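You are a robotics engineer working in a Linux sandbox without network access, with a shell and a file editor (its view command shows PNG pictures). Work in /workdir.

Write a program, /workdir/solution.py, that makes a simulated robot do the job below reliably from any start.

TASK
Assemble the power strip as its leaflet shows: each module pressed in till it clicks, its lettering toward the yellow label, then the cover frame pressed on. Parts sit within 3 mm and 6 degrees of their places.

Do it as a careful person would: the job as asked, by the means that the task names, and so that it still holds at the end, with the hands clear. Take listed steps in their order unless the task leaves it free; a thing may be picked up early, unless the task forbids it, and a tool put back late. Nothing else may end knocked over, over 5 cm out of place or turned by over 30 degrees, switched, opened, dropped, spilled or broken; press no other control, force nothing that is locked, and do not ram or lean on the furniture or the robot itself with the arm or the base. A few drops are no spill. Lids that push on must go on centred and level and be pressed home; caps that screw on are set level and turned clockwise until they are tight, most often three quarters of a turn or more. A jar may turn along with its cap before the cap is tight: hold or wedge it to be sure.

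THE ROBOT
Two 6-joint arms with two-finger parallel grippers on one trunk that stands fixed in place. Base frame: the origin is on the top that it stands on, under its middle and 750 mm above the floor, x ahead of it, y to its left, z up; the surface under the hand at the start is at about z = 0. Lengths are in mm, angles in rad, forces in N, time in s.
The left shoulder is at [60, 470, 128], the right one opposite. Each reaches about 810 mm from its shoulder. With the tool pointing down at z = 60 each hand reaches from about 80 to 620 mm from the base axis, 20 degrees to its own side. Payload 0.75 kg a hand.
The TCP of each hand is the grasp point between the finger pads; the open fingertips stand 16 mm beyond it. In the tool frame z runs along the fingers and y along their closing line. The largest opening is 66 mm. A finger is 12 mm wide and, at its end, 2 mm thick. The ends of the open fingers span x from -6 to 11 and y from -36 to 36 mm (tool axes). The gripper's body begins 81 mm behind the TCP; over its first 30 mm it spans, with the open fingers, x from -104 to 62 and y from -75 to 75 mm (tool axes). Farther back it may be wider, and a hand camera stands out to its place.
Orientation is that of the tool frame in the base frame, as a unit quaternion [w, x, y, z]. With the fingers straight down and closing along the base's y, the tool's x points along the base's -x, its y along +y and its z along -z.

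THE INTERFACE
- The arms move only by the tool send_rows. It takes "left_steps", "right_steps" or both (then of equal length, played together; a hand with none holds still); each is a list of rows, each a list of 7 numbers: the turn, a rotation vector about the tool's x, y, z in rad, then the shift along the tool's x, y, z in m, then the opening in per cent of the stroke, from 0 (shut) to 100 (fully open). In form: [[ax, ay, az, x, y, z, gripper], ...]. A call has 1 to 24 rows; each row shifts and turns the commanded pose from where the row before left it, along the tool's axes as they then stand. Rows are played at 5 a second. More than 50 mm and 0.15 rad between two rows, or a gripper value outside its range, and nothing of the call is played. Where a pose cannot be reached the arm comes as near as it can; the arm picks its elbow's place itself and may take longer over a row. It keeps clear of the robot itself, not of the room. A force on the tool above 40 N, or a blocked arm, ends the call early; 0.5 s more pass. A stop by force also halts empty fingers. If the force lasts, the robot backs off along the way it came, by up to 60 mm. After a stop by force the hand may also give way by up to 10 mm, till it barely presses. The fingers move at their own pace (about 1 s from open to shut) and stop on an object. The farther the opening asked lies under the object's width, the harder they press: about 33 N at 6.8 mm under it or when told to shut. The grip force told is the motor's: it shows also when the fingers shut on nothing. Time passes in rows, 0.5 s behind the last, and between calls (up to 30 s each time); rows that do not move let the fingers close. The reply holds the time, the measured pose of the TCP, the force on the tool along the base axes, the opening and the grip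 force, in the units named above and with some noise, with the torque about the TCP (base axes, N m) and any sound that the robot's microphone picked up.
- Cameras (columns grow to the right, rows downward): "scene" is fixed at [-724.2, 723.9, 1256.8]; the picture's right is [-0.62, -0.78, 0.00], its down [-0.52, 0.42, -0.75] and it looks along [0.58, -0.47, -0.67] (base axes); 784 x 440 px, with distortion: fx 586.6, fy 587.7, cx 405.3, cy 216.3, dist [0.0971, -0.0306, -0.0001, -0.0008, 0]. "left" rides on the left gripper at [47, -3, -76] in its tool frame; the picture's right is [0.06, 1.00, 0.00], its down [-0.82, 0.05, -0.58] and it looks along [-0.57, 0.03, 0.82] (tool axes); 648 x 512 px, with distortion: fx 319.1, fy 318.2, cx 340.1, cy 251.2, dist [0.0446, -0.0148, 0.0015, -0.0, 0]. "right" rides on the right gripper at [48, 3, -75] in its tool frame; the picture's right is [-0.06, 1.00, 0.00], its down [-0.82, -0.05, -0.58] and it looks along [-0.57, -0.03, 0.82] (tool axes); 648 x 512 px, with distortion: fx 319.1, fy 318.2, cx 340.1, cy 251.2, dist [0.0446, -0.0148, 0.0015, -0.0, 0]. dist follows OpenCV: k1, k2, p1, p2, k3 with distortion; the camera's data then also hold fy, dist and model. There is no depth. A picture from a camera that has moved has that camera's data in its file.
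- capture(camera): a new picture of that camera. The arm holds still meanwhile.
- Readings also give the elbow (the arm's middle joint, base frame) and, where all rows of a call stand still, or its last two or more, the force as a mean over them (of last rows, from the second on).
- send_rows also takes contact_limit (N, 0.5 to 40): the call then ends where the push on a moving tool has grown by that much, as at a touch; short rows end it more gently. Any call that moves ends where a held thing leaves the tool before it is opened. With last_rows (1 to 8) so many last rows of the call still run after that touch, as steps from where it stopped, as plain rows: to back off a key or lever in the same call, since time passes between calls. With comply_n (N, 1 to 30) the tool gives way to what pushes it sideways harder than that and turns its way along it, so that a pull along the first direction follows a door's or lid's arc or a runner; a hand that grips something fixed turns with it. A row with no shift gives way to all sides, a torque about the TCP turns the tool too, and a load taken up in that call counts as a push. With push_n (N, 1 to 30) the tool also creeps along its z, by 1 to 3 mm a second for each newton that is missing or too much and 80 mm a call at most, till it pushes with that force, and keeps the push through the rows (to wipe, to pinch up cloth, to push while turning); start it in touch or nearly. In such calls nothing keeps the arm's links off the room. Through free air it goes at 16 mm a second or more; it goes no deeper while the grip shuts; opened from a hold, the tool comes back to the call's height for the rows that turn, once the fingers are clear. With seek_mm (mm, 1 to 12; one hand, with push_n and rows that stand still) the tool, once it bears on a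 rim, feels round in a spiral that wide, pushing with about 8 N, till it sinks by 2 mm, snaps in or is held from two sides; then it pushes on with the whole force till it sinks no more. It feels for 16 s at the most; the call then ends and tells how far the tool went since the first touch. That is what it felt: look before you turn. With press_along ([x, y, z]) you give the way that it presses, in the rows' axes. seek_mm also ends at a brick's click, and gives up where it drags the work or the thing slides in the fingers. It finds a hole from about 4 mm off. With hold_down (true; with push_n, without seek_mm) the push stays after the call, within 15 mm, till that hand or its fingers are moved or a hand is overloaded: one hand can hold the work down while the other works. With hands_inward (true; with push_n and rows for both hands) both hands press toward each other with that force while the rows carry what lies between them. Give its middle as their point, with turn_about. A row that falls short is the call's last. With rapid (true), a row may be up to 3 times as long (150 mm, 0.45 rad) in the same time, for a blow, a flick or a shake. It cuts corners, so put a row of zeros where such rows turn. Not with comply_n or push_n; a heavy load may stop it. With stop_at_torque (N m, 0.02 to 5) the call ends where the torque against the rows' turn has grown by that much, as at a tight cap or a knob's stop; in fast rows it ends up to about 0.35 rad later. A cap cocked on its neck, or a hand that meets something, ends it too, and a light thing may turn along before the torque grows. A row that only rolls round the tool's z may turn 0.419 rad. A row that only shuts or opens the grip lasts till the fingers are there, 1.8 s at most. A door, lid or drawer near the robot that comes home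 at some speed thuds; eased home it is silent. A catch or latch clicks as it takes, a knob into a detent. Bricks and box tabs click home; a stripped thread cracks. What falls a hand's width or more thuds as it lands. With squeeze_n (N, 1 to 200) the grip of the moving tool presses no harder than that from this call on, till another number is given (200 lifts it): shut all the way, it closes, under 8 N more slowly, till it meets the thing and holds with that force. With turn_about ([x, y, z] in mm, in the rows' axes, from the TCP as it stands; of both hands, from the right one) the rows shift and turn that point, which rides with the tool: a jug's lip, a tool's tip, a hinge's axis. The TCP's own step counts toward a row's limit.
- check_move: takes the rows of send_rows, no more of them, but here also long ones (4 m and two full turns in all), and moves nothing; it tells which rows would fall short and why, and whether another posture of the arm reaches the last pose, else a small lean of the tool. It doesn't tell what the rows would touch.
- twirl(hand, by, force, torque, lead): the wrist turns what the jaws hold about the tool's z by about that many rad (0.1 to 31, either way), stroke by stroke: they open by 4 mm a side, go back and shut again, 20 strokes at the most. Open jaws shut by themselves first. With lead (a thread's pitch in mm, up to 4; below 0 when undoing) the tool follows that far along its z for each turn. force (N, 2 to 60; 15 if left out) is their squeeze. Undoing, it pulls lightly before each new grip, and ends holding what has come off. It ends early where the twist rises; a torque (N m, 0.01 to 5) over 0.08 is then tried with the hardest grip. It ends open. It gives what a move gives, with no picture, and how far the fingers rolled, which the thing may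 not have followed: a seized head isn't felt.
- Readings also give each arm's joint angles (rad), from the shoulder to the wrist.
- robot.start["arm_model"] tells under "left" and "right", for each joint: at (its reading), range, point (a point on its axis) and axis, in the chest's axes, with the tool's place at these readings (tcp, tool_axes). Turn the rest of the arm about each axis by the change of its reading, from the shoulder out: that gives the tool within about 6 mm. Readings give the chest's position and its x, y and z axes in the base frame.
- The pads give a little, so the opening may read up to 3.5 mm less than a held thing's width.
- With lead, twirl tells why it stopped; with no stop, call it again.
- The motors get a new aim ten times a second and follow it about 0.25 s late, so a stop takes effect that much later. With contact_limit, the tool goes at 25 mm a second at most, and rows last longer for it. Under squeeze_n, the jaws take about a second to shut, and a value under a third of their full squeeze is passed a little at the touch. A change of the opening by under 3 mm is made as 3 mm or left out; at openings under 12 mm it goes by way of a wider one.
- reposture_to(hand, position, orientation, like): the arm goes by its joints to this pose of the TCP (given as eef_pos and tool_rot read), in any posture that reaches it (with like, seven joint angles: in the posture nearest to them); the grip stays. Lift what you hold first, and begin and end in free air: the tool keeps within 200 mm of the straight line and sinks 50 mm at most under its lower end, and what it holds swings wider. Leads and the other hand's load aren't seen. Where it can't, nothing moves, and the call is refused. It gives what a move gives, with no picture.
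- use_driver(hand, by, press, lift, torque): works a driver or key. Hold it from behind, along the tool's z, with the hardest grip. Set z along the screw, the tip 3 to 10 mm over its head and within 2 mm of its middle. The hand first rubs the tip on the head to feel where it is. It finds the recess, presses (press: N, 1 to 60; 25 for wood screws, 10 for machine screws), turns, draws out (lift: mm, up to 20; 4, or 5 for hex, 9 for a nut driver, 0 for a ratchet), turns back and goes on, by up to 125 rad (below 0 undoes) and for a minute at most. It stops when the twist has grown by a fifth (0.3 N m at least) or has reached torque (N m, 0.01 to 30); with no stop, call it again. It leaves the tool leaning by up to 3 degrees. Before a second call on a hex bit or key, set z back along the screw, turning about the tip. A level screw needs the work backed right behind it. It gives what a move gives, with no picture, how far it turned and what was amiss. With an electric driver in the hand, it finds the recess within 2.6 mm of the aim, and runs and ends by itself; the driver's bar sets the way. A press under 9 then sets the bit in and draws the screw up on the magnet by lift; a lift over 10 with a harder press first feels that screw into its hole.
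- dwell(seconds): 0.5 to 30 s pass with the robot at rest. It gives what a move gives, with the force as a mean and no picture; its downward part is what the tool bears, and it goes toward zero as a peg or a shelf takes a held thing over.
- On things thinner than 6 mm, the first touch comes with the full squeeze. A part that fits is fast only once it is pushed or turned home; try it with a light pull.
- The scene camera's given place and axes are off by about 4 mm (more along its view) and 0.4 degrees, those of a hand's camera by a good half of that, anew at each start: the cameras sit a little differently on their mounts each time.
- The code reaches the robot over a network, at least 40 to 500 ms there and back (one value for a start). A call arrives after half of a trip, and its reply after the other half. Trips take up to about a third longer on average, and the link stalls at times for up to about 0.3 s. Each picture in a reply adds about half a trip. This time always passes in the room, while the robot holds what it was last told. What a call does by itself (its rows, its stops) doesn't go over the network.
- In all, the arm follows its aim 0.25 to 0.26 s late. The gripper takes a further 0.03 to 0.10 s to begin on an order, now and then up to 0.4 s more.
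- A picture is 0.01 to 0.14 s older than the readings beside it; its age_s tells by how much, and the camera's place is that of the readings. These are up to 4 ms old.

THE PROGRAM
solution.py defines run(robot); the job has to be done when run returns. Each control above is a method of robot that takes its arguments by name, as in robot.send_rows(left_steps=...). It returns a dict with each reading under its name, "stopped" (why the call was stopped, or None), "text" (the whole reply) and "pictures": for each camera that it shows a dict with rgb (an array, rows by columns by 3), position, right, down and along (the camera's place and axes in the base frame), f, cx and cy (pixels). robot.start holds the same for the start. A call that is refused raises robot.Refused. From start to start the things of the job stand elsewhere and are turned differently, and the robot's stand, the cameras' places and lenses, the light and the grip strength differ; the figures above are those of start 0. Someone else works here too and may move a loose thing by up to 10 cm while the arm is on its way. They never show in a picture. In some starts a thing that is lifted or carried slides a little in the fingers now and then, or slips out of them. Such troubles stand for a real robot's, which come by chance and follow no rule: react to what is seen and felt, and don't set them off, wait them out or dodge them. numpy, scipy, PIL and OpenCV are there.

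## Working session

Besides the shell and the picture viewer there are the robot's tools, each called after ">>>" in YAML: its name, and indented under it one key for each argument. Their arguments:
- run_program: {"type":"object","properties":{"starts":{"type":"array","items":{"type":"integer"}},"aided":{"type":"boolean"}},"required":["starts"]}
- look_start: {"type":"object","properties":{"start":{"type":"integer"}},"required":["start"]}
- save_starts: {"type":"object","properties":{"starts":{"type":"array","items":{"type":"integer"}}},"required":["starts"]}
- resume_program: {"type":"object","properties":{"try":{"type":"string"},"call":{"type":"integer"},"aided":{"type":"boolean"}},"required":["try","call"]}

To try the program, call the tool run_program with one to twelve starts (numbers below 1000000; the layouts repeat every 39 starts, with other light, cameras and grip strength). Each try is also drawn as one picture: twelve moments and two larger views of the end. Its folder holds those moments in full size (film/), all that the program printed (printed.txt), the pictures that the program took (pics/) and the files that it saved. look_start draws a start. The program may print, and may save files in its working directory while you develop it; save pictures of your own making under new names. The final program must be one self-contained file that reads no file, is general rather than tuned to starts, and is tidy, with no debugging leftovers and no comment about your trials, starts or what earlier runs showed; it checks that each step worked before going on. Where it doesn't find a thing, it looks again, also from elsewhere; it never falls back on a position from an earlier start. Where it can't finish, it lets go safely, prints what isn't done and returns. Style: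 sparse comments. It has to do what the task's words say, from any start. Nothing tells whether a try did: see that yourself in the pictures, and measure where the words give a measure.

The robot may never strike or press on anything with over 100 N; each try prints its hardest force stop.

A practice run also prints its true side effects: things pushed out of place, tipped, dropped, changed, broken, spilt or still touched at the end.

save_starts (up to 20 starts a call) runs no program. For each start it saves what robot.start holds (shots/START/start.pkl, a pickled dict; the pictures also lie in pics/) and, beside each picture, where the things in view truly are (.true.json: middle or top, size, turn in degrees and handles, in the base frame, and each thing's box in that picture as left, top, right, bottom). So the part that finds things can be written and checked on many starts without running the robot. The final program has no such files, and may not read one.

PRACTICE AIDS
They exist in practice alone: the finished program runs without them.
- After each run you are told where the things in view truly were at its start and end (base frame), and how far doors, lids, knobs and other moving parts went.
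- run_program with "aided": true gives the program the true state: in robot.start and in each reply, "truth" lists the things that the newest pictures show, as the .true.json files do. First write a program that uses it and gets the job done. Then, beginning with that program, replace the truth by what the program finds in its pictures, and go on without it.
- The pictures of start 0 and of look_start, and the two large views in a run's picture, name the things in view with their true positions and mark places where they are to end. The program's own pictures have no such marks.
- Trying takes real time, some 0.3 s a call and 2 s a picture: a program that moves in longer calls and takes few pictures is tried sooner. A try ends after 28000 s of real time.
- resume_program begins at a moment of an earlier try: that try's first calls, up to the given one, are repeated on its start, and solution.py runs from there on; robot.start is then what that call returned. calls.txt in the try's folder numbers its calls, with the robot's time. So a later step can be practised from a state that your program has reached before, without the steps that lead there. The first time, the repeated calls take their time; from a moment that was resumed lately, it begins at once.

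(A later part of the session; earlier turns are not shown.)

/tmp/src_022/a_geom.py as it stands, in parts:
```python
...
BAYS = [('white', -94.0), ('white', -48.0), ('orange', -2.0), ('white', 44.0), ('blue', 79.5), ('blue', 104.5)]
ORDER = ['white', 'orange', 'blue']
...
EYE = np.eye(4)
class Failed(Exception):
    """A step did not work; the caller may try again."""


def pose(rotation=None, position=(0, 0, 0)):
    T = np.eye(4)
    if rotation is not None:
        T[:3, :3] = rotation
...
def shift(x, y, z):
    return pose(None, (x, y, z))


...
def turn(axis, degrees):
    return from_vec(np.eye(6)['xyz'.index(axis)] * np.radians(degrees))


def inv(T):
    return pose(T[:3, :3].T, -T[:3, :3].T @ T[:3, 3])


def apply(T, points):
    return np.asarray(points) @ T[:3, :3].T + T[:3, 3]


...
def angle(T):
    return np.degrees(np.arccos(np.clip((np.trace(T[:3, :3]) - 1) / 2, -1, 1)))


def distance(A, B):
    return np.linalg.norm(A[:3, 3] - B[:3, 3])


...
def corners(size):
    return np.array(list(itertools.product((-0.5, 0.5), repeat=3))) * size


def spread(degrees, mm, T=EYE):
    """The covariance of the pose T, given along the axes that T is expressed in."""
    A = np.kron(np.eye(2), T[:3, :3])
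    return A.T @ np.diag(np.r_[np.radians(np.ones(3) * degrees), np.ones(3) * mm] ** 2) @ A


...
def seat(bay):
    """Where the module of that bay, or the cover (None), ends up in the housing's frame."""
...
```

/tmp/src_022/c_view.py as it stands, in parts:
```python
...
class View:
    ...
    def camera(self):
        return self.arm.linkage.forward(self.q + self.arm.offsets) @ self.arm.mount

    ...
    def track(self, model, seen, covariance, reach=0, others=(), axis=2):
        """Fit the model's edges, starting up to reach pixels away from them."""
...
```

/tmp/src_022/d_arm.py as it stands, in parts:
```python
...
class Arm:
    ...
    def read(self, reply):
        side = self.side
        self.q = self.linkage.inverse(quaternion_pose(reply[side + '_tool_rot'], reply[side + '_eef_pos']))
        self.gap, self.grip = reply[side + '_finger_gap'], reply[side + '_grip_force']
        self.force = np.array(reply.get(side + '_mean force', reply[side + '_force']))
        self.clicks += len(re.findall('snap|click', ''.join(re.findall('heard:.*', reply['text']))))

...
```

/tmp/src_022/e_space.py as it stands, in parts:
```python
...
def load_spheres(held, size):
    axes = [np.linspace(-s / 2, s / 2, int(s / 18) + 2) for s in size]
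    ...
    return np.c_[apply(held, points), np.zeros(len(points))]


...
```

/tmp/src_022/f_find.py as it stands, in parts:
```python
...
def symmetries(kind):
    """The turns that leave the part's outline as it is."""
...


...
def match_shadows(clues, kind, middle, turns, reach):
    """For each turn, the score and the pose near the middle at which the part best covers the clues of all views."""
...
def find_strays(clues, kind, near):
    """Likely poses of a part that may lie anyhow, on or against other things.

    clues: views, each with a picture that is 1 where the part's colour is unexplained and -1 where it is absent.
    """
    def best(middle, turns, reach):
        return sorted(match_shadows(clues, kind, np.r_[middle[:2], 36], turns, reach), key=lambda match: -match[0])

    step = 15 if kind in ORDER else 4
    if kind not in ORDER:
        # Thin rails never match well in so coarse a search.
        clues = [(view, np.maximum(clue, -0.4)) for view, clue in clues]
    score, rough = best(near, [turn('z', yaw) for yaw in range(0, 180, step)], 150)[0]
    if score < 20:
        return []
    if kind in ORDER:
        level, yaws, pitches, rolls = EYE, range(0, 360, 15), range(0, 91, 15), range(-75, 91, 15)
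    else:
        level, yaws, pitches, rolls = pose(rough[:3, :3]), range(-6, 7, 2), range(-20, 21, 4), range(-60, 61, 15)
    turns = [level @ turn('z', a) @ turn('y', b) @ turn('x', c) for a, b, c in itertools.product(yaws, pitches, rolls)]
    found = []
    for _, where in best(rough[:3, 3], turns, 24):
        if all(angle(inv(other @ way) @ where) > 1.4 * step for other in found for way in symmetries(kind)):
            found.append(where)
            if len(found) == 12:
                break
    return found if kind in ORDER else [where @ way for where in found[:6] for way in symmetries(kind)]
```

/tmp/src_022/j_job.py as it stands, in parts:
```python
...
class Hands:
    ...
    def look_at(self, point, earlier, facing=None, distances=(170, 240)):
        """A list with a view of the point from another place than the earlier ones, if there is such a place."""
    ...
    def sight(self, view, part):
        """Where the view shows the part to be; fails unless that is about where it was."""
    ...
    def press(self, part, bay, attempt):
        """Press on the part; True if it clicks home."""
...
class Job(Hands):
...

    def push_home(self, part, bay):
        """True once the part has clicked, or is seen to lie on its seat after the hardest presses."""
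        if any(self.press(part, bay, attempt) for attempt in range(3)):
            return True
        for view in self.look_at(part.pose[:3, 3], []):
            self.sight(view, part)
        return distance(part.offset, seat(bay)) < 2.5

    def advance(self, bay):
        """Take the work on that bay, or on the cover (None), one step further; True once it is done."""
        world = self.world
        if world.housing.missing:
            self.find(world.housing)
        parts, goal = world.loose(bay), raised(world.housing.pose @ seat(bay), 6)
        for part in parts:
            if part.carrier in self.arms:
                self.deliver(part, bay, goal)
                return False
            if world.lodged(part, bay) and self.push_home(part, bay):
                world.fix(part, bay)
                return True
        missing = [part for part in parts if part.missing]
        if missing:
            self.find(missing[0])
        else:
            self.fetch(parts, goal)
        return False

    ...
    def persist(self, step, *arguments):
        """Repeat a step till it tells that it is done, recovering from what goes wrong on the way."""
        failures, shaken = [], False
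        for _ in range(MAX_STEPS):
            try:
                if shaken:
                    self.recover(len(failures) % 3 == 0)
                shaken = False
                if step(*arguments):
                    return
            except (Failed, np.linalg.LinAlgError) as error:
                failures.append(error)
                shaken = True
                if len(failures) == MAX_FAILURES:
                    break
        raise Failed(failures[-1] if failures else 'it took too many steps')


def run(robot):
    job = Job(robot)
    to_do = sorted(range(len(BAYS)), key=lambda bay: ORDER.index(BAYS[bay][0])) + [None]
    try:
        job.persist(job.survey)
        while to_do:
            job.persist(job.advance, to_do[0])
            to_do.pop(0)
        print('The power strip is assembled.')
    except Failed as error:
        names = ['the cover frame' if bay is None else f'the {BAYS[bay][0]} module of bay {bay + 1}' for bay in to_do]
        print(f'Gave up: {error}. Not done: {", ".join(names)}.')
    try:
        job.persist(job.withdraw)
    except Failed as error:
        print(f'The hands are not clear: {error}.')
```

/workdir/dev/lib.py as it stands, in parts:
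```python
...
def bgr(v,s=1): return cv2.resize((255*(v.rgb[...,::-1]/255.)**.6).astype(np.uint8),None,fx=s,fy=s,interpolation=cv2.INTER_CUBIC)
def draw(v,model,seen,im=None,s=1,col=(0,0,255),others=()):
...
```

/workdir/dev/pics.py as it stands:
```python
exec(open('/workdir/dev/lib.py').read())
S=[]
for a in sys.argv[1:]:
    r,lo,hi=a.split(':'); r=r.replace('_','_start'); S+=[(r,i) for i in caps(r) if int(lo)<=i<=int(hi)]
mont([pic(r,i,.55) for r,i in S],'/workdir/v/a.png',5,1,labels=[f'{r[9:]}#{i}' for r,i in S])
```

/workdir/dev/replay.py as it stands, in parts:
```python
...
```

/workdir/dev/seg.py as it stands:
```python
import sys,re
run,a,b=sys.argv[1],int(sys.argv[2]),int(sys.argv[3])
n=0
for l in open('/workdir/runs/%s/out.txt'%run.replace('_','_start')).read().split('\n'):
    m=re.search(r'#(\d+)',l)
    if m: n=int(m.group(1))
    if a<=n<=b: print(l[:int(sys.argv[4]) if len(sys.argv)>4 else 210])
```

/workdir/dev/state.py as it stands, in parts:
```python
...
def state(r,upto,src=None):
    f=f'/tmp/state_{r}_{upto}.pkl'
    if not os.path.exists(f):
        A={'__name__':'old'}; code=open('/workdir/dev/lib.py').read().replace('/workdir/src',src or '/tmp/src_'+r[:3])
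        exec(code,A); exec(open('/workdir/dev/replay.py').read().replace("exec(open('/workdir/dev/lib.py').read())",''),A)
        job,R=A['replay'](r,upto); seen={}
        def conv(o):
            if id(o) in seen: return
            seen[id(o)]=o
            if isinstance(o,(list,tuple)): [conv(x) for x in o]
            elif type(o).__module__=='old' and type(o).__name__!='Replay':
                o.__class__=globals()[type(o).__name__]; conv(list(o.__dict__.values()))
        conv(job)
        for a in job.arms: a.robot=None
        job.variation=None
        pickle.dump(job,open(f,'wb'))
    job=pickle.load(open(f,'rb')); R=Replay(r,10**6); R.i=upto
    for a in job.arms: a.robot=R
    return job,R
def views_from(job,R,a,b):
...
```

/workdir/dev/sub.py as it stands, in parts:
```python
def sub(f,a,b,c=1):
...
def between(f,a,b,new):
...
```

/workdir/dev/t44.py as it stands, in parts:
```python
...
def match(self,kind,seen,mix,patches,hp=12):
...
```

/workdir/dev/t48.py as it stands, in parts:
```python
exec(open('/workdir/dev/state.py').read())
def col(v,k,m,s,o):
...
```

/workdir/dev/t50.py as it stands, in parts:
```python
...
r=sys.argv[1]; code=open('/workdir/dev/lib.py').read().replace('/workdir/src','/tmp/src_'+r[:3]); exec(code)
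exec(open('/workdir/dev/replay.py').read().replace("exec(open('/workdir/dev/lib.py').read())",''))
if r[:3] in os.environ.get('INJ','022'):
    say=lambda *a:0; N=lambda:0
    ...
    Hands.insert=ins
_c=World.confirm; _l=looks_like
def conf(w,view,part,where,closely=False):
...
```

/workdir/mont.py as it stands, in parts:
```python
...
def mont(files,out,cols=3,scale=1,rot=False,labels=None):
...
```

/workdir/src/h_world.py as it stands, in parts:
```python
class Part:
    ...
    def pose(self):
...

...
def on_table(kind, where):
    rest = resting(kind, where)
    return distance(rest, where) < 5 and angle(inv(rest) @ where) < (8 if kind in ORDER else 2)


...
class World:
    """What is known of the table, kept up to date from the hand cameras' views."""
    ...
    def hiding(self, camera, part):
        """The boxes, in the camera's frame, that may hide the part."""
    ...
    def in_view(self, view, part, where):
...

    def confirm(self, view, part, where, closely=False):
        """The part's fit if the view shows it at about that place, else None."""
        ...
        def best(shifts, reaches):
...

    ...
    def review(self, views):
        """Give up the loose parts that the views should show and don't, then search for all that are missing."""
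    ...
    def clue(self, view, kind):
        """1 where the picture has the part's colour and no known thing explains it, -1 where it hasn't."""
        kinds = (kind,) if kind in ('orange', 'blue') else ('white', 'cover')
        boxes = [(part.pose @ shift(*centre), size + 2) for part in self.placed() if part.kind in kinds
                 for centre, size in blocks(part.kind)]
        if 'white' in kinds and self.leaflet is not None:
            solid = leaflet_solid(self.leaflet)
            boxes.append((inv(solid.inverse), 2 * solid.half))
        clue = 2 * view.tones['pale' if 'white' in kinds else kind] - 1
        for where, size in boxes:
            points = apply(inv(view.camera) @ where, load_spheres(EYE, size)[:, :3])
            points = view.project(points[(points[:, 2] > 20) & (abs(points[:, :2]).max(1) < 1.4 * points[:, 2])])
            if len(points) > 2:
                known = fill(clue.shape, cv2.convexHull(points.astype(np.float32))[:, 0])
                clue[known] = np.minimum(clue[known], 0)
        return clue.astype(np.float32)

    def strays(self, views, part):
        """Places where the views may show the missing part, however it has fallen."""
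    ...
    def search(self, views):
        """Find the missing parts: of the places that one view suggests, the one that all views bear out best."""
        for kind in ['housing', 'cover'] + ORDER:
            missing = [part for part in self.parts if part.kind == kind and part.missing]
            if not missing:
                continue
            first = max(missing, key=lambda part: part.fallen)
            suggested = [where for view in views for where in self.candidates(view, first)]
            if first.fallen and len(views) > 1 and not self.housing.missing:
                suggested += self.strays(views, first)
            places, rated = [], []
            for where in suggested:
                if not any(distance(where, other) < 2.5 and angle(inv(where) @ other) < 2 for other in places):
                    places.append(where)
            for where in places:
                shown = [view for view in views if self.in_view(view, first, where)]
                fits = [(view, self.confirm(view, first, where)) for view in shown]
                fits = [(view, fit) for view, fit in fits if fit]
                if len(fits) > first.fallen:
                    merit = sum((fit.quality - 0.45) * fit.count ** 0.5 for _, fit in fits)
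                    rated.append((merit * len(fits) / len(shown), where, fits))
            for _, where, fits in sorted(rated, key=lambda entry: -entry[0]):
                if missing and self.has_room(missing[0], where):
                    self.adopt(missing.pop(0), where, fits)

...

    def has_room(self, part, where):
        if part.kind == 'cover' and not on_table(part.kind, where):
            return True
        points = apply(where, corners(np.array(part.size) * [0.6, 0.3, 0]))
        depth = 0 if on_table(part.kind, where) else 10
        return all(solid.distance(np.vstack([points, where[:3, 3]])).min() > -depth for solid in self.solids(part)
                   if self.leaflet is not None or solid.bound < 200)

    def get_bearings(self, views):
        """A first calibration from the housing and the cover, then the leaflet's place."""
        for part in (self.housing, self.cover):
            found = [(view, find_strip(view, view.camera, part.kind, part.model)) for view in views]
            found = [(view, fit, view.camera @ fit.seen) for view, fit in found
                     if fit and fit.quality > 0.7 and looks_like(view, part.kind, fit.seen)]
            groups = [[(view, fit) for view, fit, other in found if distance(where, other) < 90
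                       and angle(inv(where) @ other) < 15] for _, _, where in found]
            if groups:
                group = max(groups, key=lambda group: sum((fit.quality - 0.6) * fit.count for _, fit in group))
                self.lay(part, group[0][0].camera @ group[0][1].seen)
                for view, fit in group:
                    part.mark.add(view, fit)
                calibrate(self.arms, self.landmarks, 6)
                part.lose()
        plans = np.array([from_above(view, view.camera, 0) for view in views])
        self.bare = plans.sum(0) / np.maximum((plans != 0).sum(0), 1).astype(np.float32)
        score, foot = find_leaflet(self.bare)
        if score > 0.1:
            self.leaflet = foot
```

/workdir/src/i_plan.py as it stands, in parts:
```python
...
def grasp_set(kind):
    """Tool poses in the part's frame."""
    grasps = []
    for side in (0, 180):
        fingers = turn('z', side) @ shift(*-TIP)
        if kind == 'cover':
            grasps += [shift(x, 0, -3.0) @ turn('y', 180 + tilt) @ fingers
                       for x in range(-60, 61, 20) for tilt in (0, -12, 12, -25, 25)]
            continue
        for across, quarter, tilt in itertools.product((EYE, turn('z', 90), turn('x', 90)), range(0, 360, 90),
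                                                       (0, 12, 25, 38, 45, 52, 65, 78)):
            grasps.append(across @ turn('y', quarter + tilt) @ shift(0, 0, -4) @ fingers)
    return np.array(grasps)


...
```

View /workdir/v/a.png

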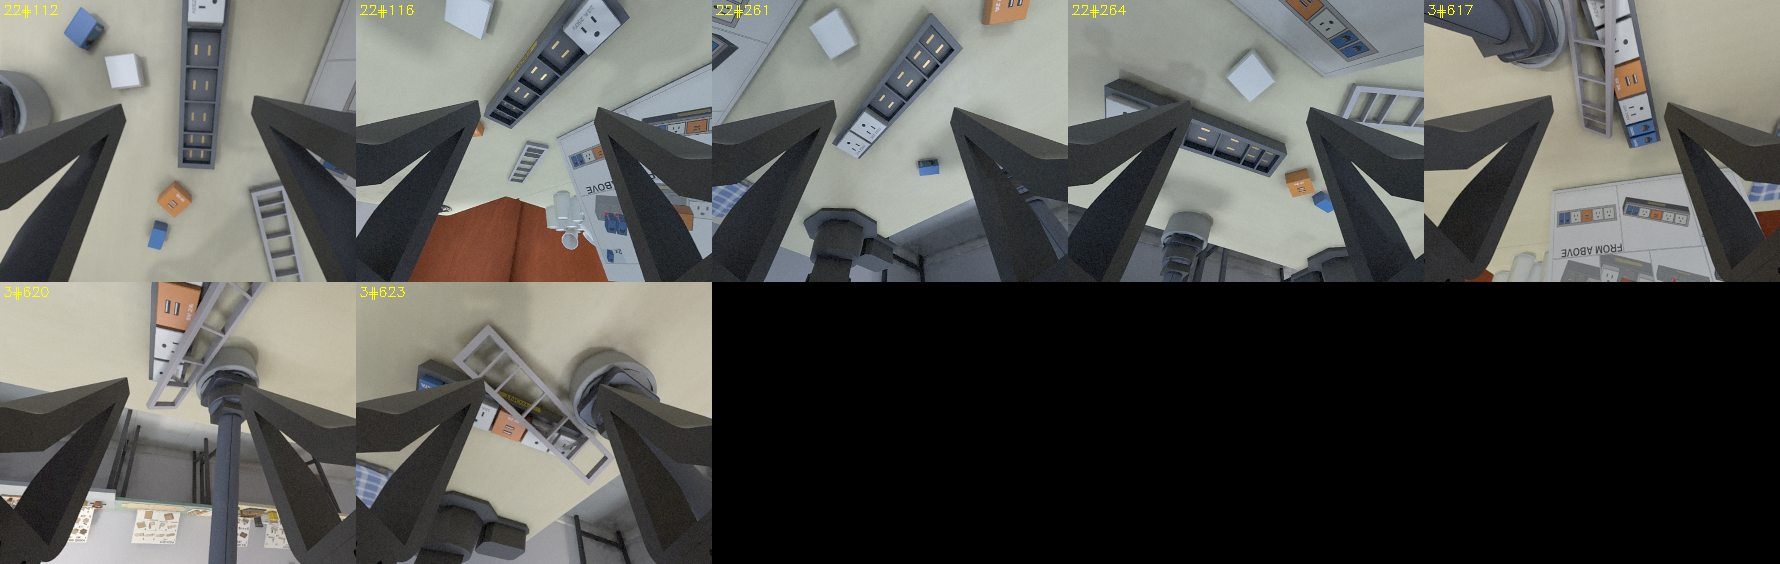

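```bash
cd /workdir; python - <<'E'
s=open('/workdir/dev/t50.py').read()
a=s.index("if r[:3] in os.environ"); b=s.index("_c=World.confirm")
body=s[a:b].replace("r[:3] in os.environ.get('INJ','022')","'INJECT' in open(f'/workdir/runs/{r}/out.txt').read()")
open('/workdir/dev/reinject.py','w').write('"replays the injected drops of run r"\n'+body)
t=open('/workdir/dev/state.py').read()
t=t.replace("        job,R=A['replay']","        A['r']=r; exec(open('/workdir/dev/reinject.py').read(),A)\n        job,R=A['replay']")
open('/workdir/dev/state.py','w').write(t)
E
cat > dev/t47.py <<'E'
exec(open('/workdir/dev/state.py').read())
job,R=state('022_start3',614); W=job.world
V=views_from(job,R,615,623); print([v.call for v in V],W.cover.missing,W.cover.fallen,W.cover.last_seen[:3,3],W.housing.pose[:3,3],[t for t in V[-1].truth if t['name'].startswith('cover')])
clues=[(v,W.clue(v,'cover')) for v in V]
mont([bgr(v) for v in V]+[cv2.cvtColor(((c+1)*127).astype(np.uint8),cv2.COLOR_GRAY2BGR) for v,c in clues],'/workdir/v/a.png',3,.7)
for T in find_strays(clues,'cover',W.cover.last_seen[:3,3])[::2]: print(T[:3,3].round(),np.degrees(np.arctan2(T[1,0],T[0,0])).round(),T[2,:3])
E
time OMP_NUM_THREADS=1 python dev/t47.py
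```

```text
[617, 620, 623] True True [64.26 89.04 65.59] [ 97.83 110.71  15.  ] [{'name': 'cover frame', 'centre': [58.0, 68.0, 39.0], 'size': [248.0, 58.0, 12.0], 'yaw': -12.0, 'tilt': 28, 'foot_top_z': [0.0, 78.0]}]
[-104.   65.   56.] 70.0 [ 0.28 -0.68  0.68]
[-110.   65.   51.] 76.0 [ 0.21 -0.69  0.69]
[-110.   65.   51.] 80.0 [ 0.14 -0.7   0.7 ]
[-107.   65.   56.] 80.0 [ 0.14 -0.86  0.5 ]
[-110.   65.   51.] 82.0 [ 0.   -0.87  0.5 ]
[-107.   65.   56.] 76.0 [ 0.21 -0.85  0.49]
real	2m30.008s
user	2m29.432s
sys	0m0.616s
```

View /workdir/v/a.png

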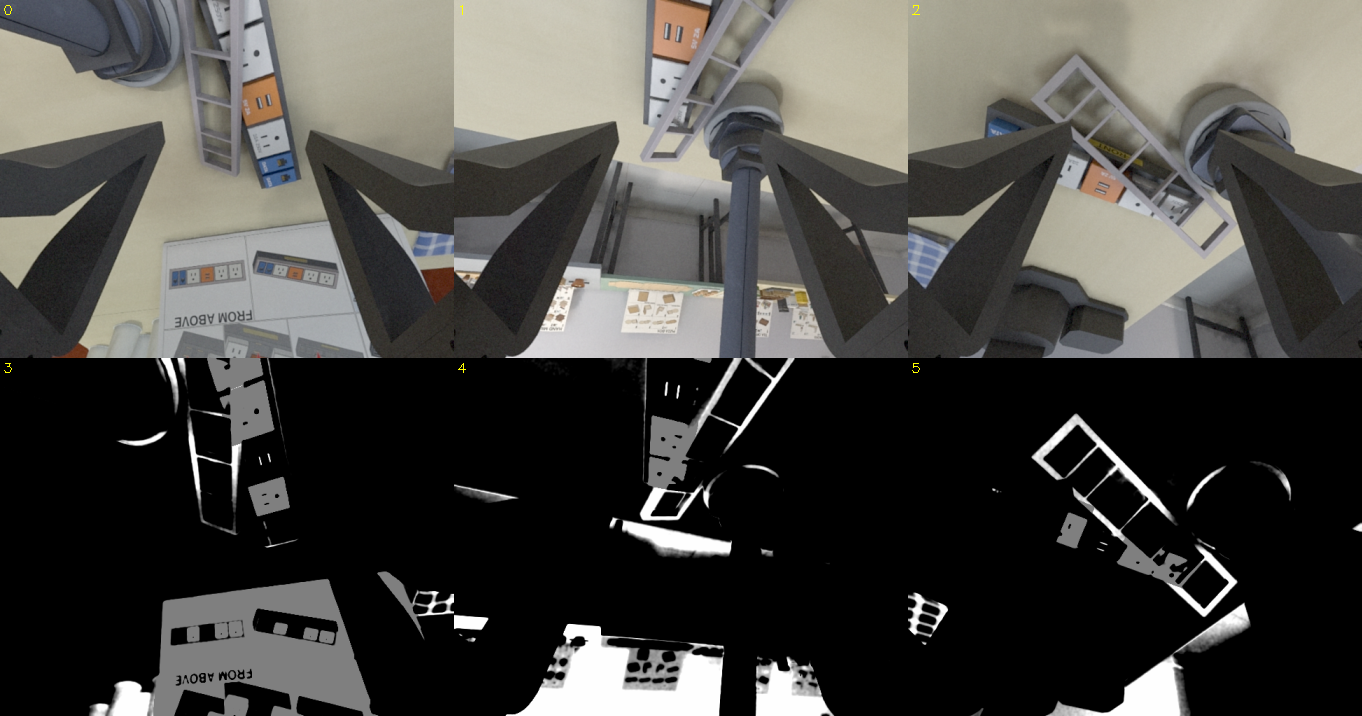

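```bash
cd /workdir; cat > /tmp/e11.py <<'E'
exec(open('/workdir/dev/sub.py').read())
between('f_find.py',"    def best(middle, turns, reach):\n","    found = []\n",'''    def best(middle, reach, *degrees, base=EYE):
        turns = [base @ turn('z', a) @ turn('y', b) @ turn('x', c) for a, b, c in itertools.product(*degrees)]
        return sorted(match_shadows(clues, kind, np.r_[middle[:2], 36], turns, reach), key=lambda match: -match[0])

    if kind in ORDER:
        step, leans, fine = 15, ([0], [0]), (range(0, 360, 15), range(0, 91, 15), range(-75, 91, 15))
    else:
        step, leans, fine = 4, ((-14, 0, 14), (-25, 0, 25)), (range(-6, 7, 2), range(-9, 10, 3), range(-36, 37, 12))
    score, rough = best(near, 150, range(0, 180, step), *leans)[0]
    if score < 20:
        return []
''')
sub('f_find.py',"for _, where in best(rough[:3, 3], turns, 24):","for _, where in best(rough[:3, 3], 24, *fine, base=pose(rough[:3, :3])):")
sub('h_world.py',"""        for where, size in boxes:
            points = apply(inv(view.camera) @ where, load_spheres""","""        if kind == 'cover':
            # Its rails are thin: broad pale areas are something else, and a near miss must not count much.
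            clue = np.maximum(clue - np.maximum(cv2.morphologyEx(clue, cv2.MORPH_OPEN, np.ones((35, 35))), 0), -0.4)
        for where, size in boxes:
            points = apply(inv(view.camera) @ where, load_spheres""")
sub('h_world.py',"    return distance(rest, where) < 5 and angle","    return where[2, 3] < rest[2, 3] + 5 and angle")
E
python /tmp/e11.py; cat > dev/t47.py <<'E'
exec(open('/workdir/dev/state.py').read())
import time
for r,a,b in (('022_start3',614,623),('020_start32',303,313)):
  for n in (2,3):
    job,R=state(r,a); W=job.world
    V=views_from(job,R,a+1,b)[:n]; t=time.time(); print([(t['centre'],t['yaw'],t['tilt']) for t in V[-1].truth if t['name'].startswith('cover')])
    d=lambda T:(T[:3,3].round(),np.degrees(np.arctan2(T[1,0],T[0,0])).round().item(),T[2,:3])
    print('  raw',*d(find_strays([(v,W.clue(v,'cover')) for v in V],'cover',W.cover.last_seen[:3,3])[0]),time.time()-t)
    for T in W.strays(V,W.cover)[:6]: print('   ',*d(T),[f and round(f.quality,2).item() for f in (W.confirm(v,W.cover,T) for v in V)])
    W.review(V); print(W.cover.missing or d(W.cover.pose),time.time()-t)
E
time OMP_NUM_THREADS=1 python dev/t47.py
```

```text
[([58.0, 68.0, 39.0], -12.0, 28)]
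  raw [-86.  68.  66.] 74.0 [ 0.19 -0.75  0.64] 3.5914769172668457
True 14.597393274307251
[([58.0, 68.0, 39.0], -12.0, 28)]
  raw [-110.   89.   51.] 107.0 [-0.24 -0.16  0.96] 3.336381196975708
True 16.471755027770996
[([268.0, 8.0, 42.0], -89.0, 15)]
  raw [262.  15.  46.] 90.0 [-0.05  0.21  0.98] 2.4686129093170166
    [261.  12.  46.] 91.0 [-0.07  0.22  0.97] [0.5, 0.54]
    [262.  15.  43.] 91.0 [-0.01  0.29  0.96] [0.5, 0.53]
    [261.   9.  45.] -89.0 [ 0.03 -0.19  0.98] [0.57, None]
    [262.  11.  43.] -89.0 [-0.01 -0.29  0.96] [0.61, 0.57]
    [262.  14.  39.] 91.0 [-0.03  0.25  0.97] [0.53, 0.54]
    [261.   9.  45.] -89.0 [ 0.03 -0.19  0.98] [0.57, None]
(array([262.,  10.,  42.]), -89.0, array([ 0.  , -0.28,  0.96])) 16.04851531982422
[([268.0, 8.0, 42.0], -89.0, 15)]
  raw [262.  15.  41.] 91.0 [-0.06  0.23  0.97] 3.7928192615509033
    [262.  15.  43.] 91.0 [-0.01  0.29  0.96] [0.5, 0.52, None]
    [261.   9.  45.] -89.0 [ 0.03 -0.19  0.98] [0.57, None, 0.54]
    [262.  11.  43.] -89.0 [-0.01 -0.29  0.96] [0.61, 0.56, 0.57]
    [262.  10.  43.] -89.0 [ 0.01 -0.28  0.96] [0.61, 0.57, 0.57]
    [262.   9.  43.] -89.0 [ 0.   -0.29  0.96] [0.61, 0.57, 0.57]
    [254.   8.  47.] -89.0 [ 0.03 -0.19  0.98] [0.51, None, None]
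(array([262.,  10.,  42.]), -89.0, array([ 0.  , -0.28,  0.96])) 30.562719583511353
real	1m19.036s
user	1m16.722s
sys	0m2.254s
```

```bash
cd /workdir; cat > dev/t51.py <<'E'
exec(open('/workdir/dev/state.py').read())
job,R=state('022_start3',614); W=job.world
V=views_from(job,R,615,623); p=W.cover
clues=[(v,W.clue(v,'cover')) for v in V]
turns=[turn('z',a)@turn('y',b)@turn('x',c) for a in range(-20,-4,2) for b in range(6,19,3) for c in range(-36,37,12)]
M=sorted(match_shadows(clues,'cover',np.r_[64,68,36.],turns,24),key=lambda m:-m[0])
for s,T in M[:3]: print(s,T[:3,3],T[2,:3],np.degrees(np.arctan2(T[1,0],T[0,0])))
T=M[0][1]; ims=[]
for v in V:
    seen=inv(v.camera)@T; o=W.hiding(v.camera,p); im=draw(v,p.model,seen,others=o)
    for reach in (10,4,0): f=v.track(p.model,seen,spread(8,5),reach,o,2); seen=f.seen
    print(f.quality,f.count,(v.camera@seen)[:3,3],(v.camera@seen)[2,:3],W.in_view(v,p,T),W.confirm(v,p,v.camera@seen)); ims.append(draw(v,p.model,seen,im,1,(0,255,0),o))
mont(ims+[cv2.cvtColor(((c+1)*127).astype(np.uint8),cv2.COLOR_GRAY2BGR) for v,c in clues],'/workdir/v/a.png',3,.8)
turns=[turn('z',a)@turn('y',b)@turn('x',c) for a in range(0,180,4) for b in (-14,0,14) for c in (-25,0,25)]
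M=sorted(match_shadows(clues,'cover',np.r_[64,89,36.],turns,150),key=lambda m:-m[0])
for i,(s,T) in enumerate(M):
    if i<3 or (i<200 and np.linalg.norm(T[:2,3]-[64,68])<40): print(i,s,T[:3,3],T[2,:3],np.degrees(np.arctan2(T[1,0],T[0,0])))
E
time OMP_NUM_THREADS=1 python dev/t51.py | head -20
```

```text
257.45258 [67. 68. 41.] [-0.21  0.4   0.89] -12.000000000000002
249.3888 [67. 68. 41.] [-0.16  0.4   0.9 ] -12.0
203.04063 [67. 68. 41.] [-0.21  0.4   0.89] -14.0
0.5495613537439175 623 [71.84 67.19 27.01] [-0.18  0.39  0.9 ] True <__main__.Fit object at 0x7f20534f8e90>
0.6501654534225354 626 [64.87 68.92 38.9 ] [-0.17  0.44  0.88] True <__main__.Fit object at 0x7f20534a7950>
0.6552276480075104 649 [65.13 69.29 38.65] [-0.17  0.44  0.88] True <__main__.Fit object at 0x7f2051a04d50>
0 380.21594 [-83. 107.  56.] [-0.24  0.41  0.88] 96.00000000000001
1 380.03265 [-83. 107.  56.] [-0.24  0.41  0.88] 100.0
2 371.19037 [-83. 107.  56.] [-0.24  0.    0.97] 96.00000000000001
17 318.28613 [31. 77. 46.] [ 0.24 -0.41  0.88] 168.0
195 108.94513 [31. 80. 51.] [ 0.24 -0.41  0.88] 164.0
real	0m7.335s
user	0m6.857s
sys	0m0.472s
```

View /workdir/v/a.png

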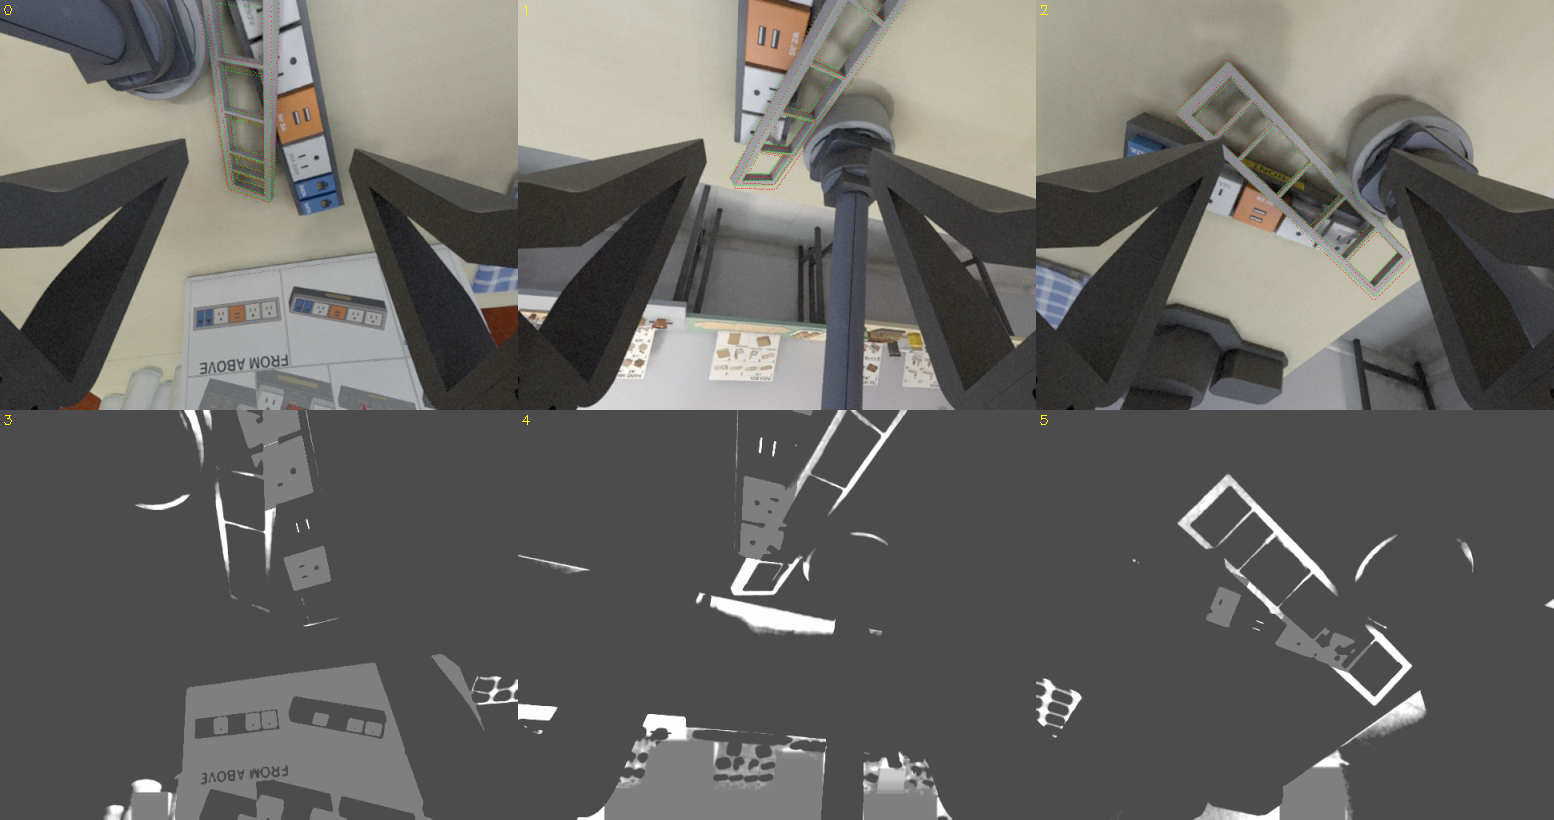

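```bash
cd /workdir; cat > /tmp/e12.py <<'E'
exec(open('/workdir/dev/sub.py').read())
between('f_find.py',"    def best(middle, reach, *degrees, base=EYE):\n",None,'''    def best(count, apart, start, reach, *degrees):
        """The poses that match best, of turns that lie so many degrees apart."""
        turns = [pose(start[:3, :3]) @ turn('z', a) @ turn('y', b) @ turn('x', c) for a, b, c in itertools.product(*degrees)]
        matches, found = match_shadows(clues, kind, np.r_[start[:2, 3], 36], turns, reach), []
        for score, where in sorted(matches, key=lambda match: -match[0]):
            ways = symmetries(kind) if kind in ORDER else [EYE]
            if score > 20 and len(found) < count and all(angle(inv(T @ way) @ where) > apart for T in found for way in ways):
                found.append(where)
        return found

    if kind in ORDER:
        return [where for rough in best(1, 0, shift(*near), 150, range(0, 180, 15), [0], [0])
                for where in best(12, 21, rough, 24, range(0, 360, 15), range(0, 91, 15), range(-75, 91, 15))]
    return [where @ way for rough in best(4, 60, shift(*near), 120, range(0, 360, 4), (-14, 0, 14), (-25, 0, 25))
            for where in best(2, 6, rough, 24, range(-6, 7, 2), range(-9, 10, 3), range(-36, 37, 12))
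            for way in symmetries(kind)]
''')
E
python /tmp/e12.py; time OMP_NUM_THREADS=1 python dev/t47.py
```

```text
[([58.0, 68.0, 39.0], -12.0, 28)]
  raw [-80. 116.  61.] -99.0 [0.14 0.85 0.51] 8.446650981903076
    [17. 80. 44.] 168.0 [ 0.15 -0.44  0.89] [0.66, None]
    [21. 79. 44.] -12.0 [-0.15  0.44  0.88] [0.56, None]
    [24. 78. 38.] -12.0 [-0.21  0.39  0.9 ] [0.54, None]
    [17. 79. 39.] 168.0 [ 0.2 -0.4  0.9] [0.63, None]
True 42.529152154922485
[([58.0, 68.0, 39.0], -12.0, 28)]
  raw [22. 80. 46.] 167.0 [ 0.2  -0.41  0.89] 11.691613674163818
    [17. 80. 44.] 168.0 [ 0.15 -0.44  0.89] [0.67, None, None]
    [21. 79. 44.] -12.0 [-0.15  0.44  0.88] [0.56, None, None]
    [18. 80. 43.] -12.0 [-0.16  0.43  0.89] [0.53, None, None]
    [17. 80. 44.] 168.0 [ 0.15 -0.44  0.89] [0.67, None, None]
    [21. 78. 39.] -12.0 [-0.18  0.4   0.9 ] [0.55, None, None]
True 53.30591416358948
[([268.0, 8.0, 42.0], -89.0, 15)]
  raw [262.  15.  46.] 90.0 [-0.05  0.21  0.98] 6.320916652679443
    [261.  12.  46.] 91.0 [-0.07  0.22  0.97] [0.5, 0.54]
    [262.  15.  43.] 91.0 [-0.01  0.29  0.96] [0.5, 0.53]
    [261.   9.  45.] -89.0 [ 0.03 -0.19  0.98] [0.57, None]
    [262.  11.  43.] -89.0 [-0.01 -0.29  0.96] [0.61, 0.57]
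    [262.  14.  39.] 91.0 [-0.03  0.25  0.97] [0.53, 0.54]
    [261.   9.  45.] -89.0 [ 0.03 -0.19  0.98] [0.57, None]
(array([262.,  10.,  42.]), -89.0, array([ 0.  , -0.28,  0.96])) 25.583083629608154
[([268.0, 8.0, 42.0], -89.0, 15)]
  raw [262.  15.  41.] 91.0 [-0.06  0.23  0.97] 12.048022508621216
    [262.  15.  43.] 91.0 [-0.01  0.29  0.96] [0.5, 0.52, None]
    [261.   9.  45.] -89.0 [ 0.03 -0.19  0.98] [0.57, None, 0.54]
    [262.  11.  43.] -89.0 [-0.01 -0.29  0.96] [0.61, 0.56, 0.57]
    [262.  10.  43.] -89.0 [ 0.01 -0.28  0.96] [0.61, 0.57, 0.57]
    [262.   9.  43.] -89.0 [ 0.   -0.29  0.96] [0.61, 0.57, 0.57]
    [262.   9.  41.] -89.0 [ 0.   -0.27  0.96] [0.61, 0.57, 0.57]
(array([262.,  10.,  42.]), -89.0, array([ 0.  , -0.28,  0.96])) 46.49200105667114
real	2m49.142s
user	2m45.186s
sys	0m3.912s
```

```bash
cd /workdir; cat > /tmp/e13.py <<'E'
exec(open('/workdir/dev/sub.py').read())
between('f_find.py',"    return [where @ way for rough in best(4, 60",None,'''    # The match may be a bay off, or the wrong way round.
    return [where @ way @ shift(x, 0, 0)
            for rough in best(3, 60, shift(*near), 120, range(0, 180, 4), (-14, 0, 14), (-25, 0, 25))
            for where in best(1, 0, rough, 24, range(-6, 7, 2), range(-9, 10, 3), range(-36, 37, 12))
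            for way in symmetries(kind) for x in (0, -46, 46)]
''')
sub('f_find.py',"""            ways = symmetries(kind) if kind in ORDER else [EYE]
            if score > 20 and len(found) < count and all(angle(inv(T @ way) @ where) > apart for T in found for way in ways):
                found.append(where)
""","""            if score < 20 or len(found) == count:
                break
            if all(angle(inv(other @ way) @ where) > apart for other in found for way in symmetries(kind)):
                found.append(where)
""")
sub('f_find.py',"best(3, 60, shift","best(3, 40, shift")
E
python /tmp/e13.py; sed -i 's/W.strays(V,W.cover)\[:6\]/W.strays(V,W.cover)[:0]/' dev/t47.py; time OMP_NUM_THREADS=1 python dev/t47.py
```

```text
[([58.0, 68.0, 39.0], -12.0, 28)]
  raw [-80. 116.  61.] 81.0 [-0.14 -0.85  0.51] 9.528694152832031
(array([65., 69., 38.]), -12.0, array([-0.16,  0.44,  0.88])) 31.026073217391968
[([58.0, 68.0, 39.0], -12.0, 28)]
  raw [22. 80. 46.] 167.0 [ 0.2  -0.41  0.89] 9.332680702209473
(array([65., 69., 38.]), -12.0, array([-0.16,  0.44,  0.88])) 40.36134576797485
[([268.0, 8.0, 42.0], -89.0, 15)]
  raw [262.  15.  46.] 90.0 [-0.05  0.21  0.98] 2.9906277656555176
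(array([262.,  10.,  42.]), -89.0, array([ 0.  , -0.28,  0.96])) 13.365533113479614
[([268.0, 8.0, 42.0], -89.0, 15)]
  raw [262.  15.  41.] 91.0 [-0.06  0.23  0.97] 5.916419506072998
(array([262.,  10.,  42.]), -89.0, array([ 0.  , -0.28,  0.96])) 30.075261116027832
real	1m56.152s
user	1m54.121s
sys	0m1.937s
```

```bash
cd /workdir; for n in 018 019 020 021 022; do for f in runs/${n}_start*/out.txt; do echo -n "$(grep -o "heard:[^']*" $f | grep -c -E 'snap|click') "; done; echo; done; cat runs/0{18,19,20,21,22}_start*/out.txt | grep -o "heard:[^']*" | sed 's/[0-9.]\+/N/g' | sort | uniq -c; python dev/seg.py 022_20 622 730 150 | grep -v "bear\|see $" | head -40; python dev/pics.py 022_20:630:660 020_32:292:296
```

```text
7 7 7 7 7 7 7 7 
7 7 7 7 7 7 7 7 7 7 7 7 
7 7 7 7 7 7 7 7 7 7 7 7 
7 7 7 7 7 7 7 7 7 7 
7 7 6 7 6 7 
    334 heard: snap
      1 heard: thud
#622 TROUBLE Failed injected
#624 FIND cover
   #631 see h0.71
   #631 see h0.75
   #631 ADOPT cover [366.  20.   6.] lean 0 up 2 faced True ['0.85', '0.81'] ('co', 362, 24, 6, -101, 180)
   #631 search 2 missing []
#631 PICK cover left [366.  20.   6.] tilt 0.0 faced True
   #635 see h0.64 c0.73
   #637 see c0.71
   #643 hold True [ 0.2  0.2  0.  -0.2 -0.8  0.6] gap 57.1 rel [-0.3  0.5 -5.2 28.3 89.9 35.1] ('co', 361, 24, 49, -101, 179)
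#643 INSERT cover None tilt 0.0
   #645 hold True [ 0.1 -0.1 -0.   0.   0.  -0.2] gap 57.1 rel [ 0.3 -0.2 -0.  -2.   3.2 72.3] ('co', 278, 63, 87, -96, 180)
   #645 see h0.78
   #648 hold True [-0.2 -0.   0.   0.1 -0.  -0.1] gap 57.1 rel [-0.6  0.   0.1  0.6 -1.6 45.2] ('co', 273, 61, 60, -96, 179)
   #648 see h0.73
   #652 hold True [ 0.1 -0.  -0.   0.  -0.  -0.1] gap 57.1 rel [ 0.1 -0.   0.1  0.1 -0.1 24.7] ('co', 275, 61, 39, -96, 180)
   #652 see h0.74
   #654 lodged True [0. 0. 0. 0. 0. 3.]
   #657 see h0.70 c0.84
   #657 lodged True [ 0.2 -0.1  0.1  0.3 -0.2 -0.3]
   #675 l stopped in row 2 (left hand): the force on the tool passed its limit at 43 N (the readings [] F [-1.5  0.6 -1.3] z 59.1
#676 PRESSED False
   #680 see h0.86 c0.77
   #680 lodged True [-0.3  0.3  0.2  0.2 -0.6 -0.3]
   #698 l stopped in row 3 (left hand): the force on the tool passed its limit at 40 N (the readings [] F [ 0.22 -0.55 39.48] z 58.7
#699 PRESSED False
   #703 see h0.67 c0.73
   #703 lodged True [ 0.  -0.   0.  -0.1  0.1 -0.4]
   #722 r stopped in row 3 (right hand): the force on the tool passed its limit at 44 N (the reading [] F [-1.2  -3.54 40.74] z 58.7
#723 PRESSED False
   #726 see h0.76 c0.82
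real 960 cpu 283
```

View /workdir/v/a.png

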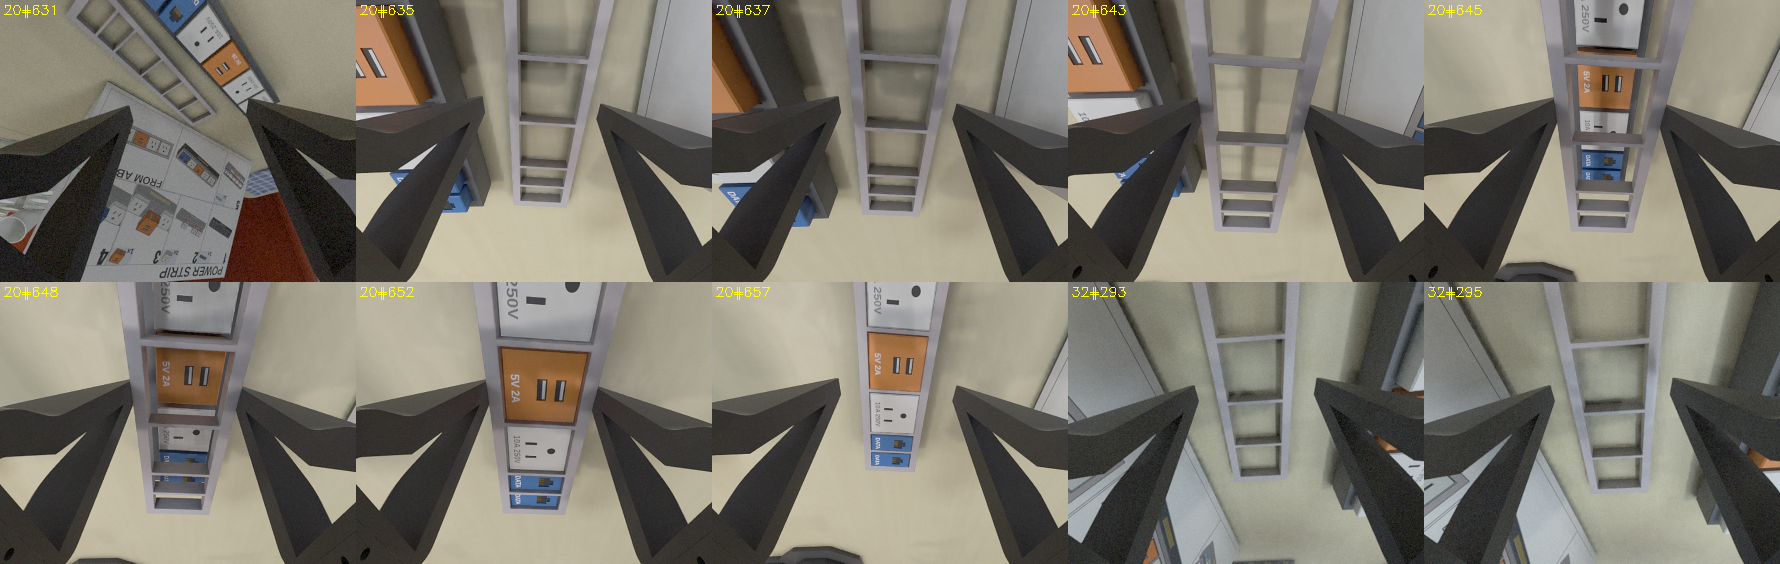

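```bash
cd /workdir; cat > /tmp/e14.py <<'E'
exec(open('/workdir/dev/sub.py').read())
sub('a_geom.py','''    """A step did not work; the caller may try again."""
''','''    """A step did not work; the caller may try again."""


class Stuck(Exception):
    """There is no use in trying again."""
''')
between('h_world.py',"    def has_room(self, part, where):","    def get_bearings",'''    def can_lie(self, part, where):
        """Whether the part has room there, and the table or something else to rest on."""
        solids = [solid for solid in self.solids(part) if self.leaflet is not None or solid.bound < 200]
        core = apply(where, np.vstack([corners(np.array(part.size) * [0.6, 0.3, 0]), np.zeros(3)]))
        room = min(solid.distance(core).min() for solid in solids)
        if on_table(part.kind, where):
            return room > 0
        edges = load_spheres(where, part.size)[:, :3]
        return (room > -10 or part is self.cover) and min(solid.distance(edges).min() for solid in solids) < 8

''')
sub('h_world.py',"self.has_room(","self.can_lie(")
between('j_job.py',"    def push_home(","    def advance(",'''    def push_home(self, part, bay):
        """True once the part has clicked, or is seen to lie on its seat after the hardest presses."""
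        if any(self.press(part, bay, attempt) for attempt in range(3)):
            return True
        for view in self.look_at(part.pose[:3, 3], []):
            self.sight(view, part)
        seated = distance(part.offset, seat(bay)) < 2.5
        if seated and bay is None and sum(arm.clicks for arm in self.arms) <= len(BAYS):
            raise Stuck('the cover lies in its place but does not click')
        return seated

''')
sub('j_job.py',"except (Failed, np.linalg.LinAlgError) as error:","except (Failed, ValueError, IndexError, cv2.error) as error:")
sub('j_job.py',"raise Failed(failures[-1] if","raise Stuck(failures[-1] if")
sub('j_job.py',"    except Failed as error:","    except Stuck as error:",2)
E
python /tmp/e14.py; ./build.sh dev/hook.py dev/trace.py dev/inject.py; rm -rf /tmp/src_023; cp -r src /tmp/src_023; OMP_NUM_THREADS=1 python dev/t28.py | head -5
```

```text
1984 solution.py
5.4969000816345215 (array([[   0.9 ,   -0.43,    0.01,   89.8 ],
       [   0.43,    0.9 ,   -0.02, -120.72],
       [  -0.01,    0.02,    1.  ,   45.41],
       [   0.  ,    0.  ,    0.  ,    1.  ]]), True)
True False [False, False, False, False, False, False, False, False]
Traceback (most recent call last):
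  File "/workdir/dev/t28.py", line 20, in <module>
    mont(ims,'/workdir/v/a.png',4,1)
    ~~~~^^^^^^^^^^^^^^^^^^^^^^^^^^^^
  File "/workdir/mont.py", line 9, in mont
    cv2.putText(im,str(lab),(3,14),0,0.45,(0,255,255),1)
    ~~~~~~~~~~~^^^^^^^^^^^^^^^^^^^^^^^^^^^^^^^^^^^^^^^^^
cv2.error: OpenCV(4.12.0) :-1: error: (-5:Bad argument) in function 'putText'
> Overload resolution failed:
>  - Layout of the output array img is incompatible with cv::Mat
>  - Expected Ptr<cv::UMat> for argument 'img'
```

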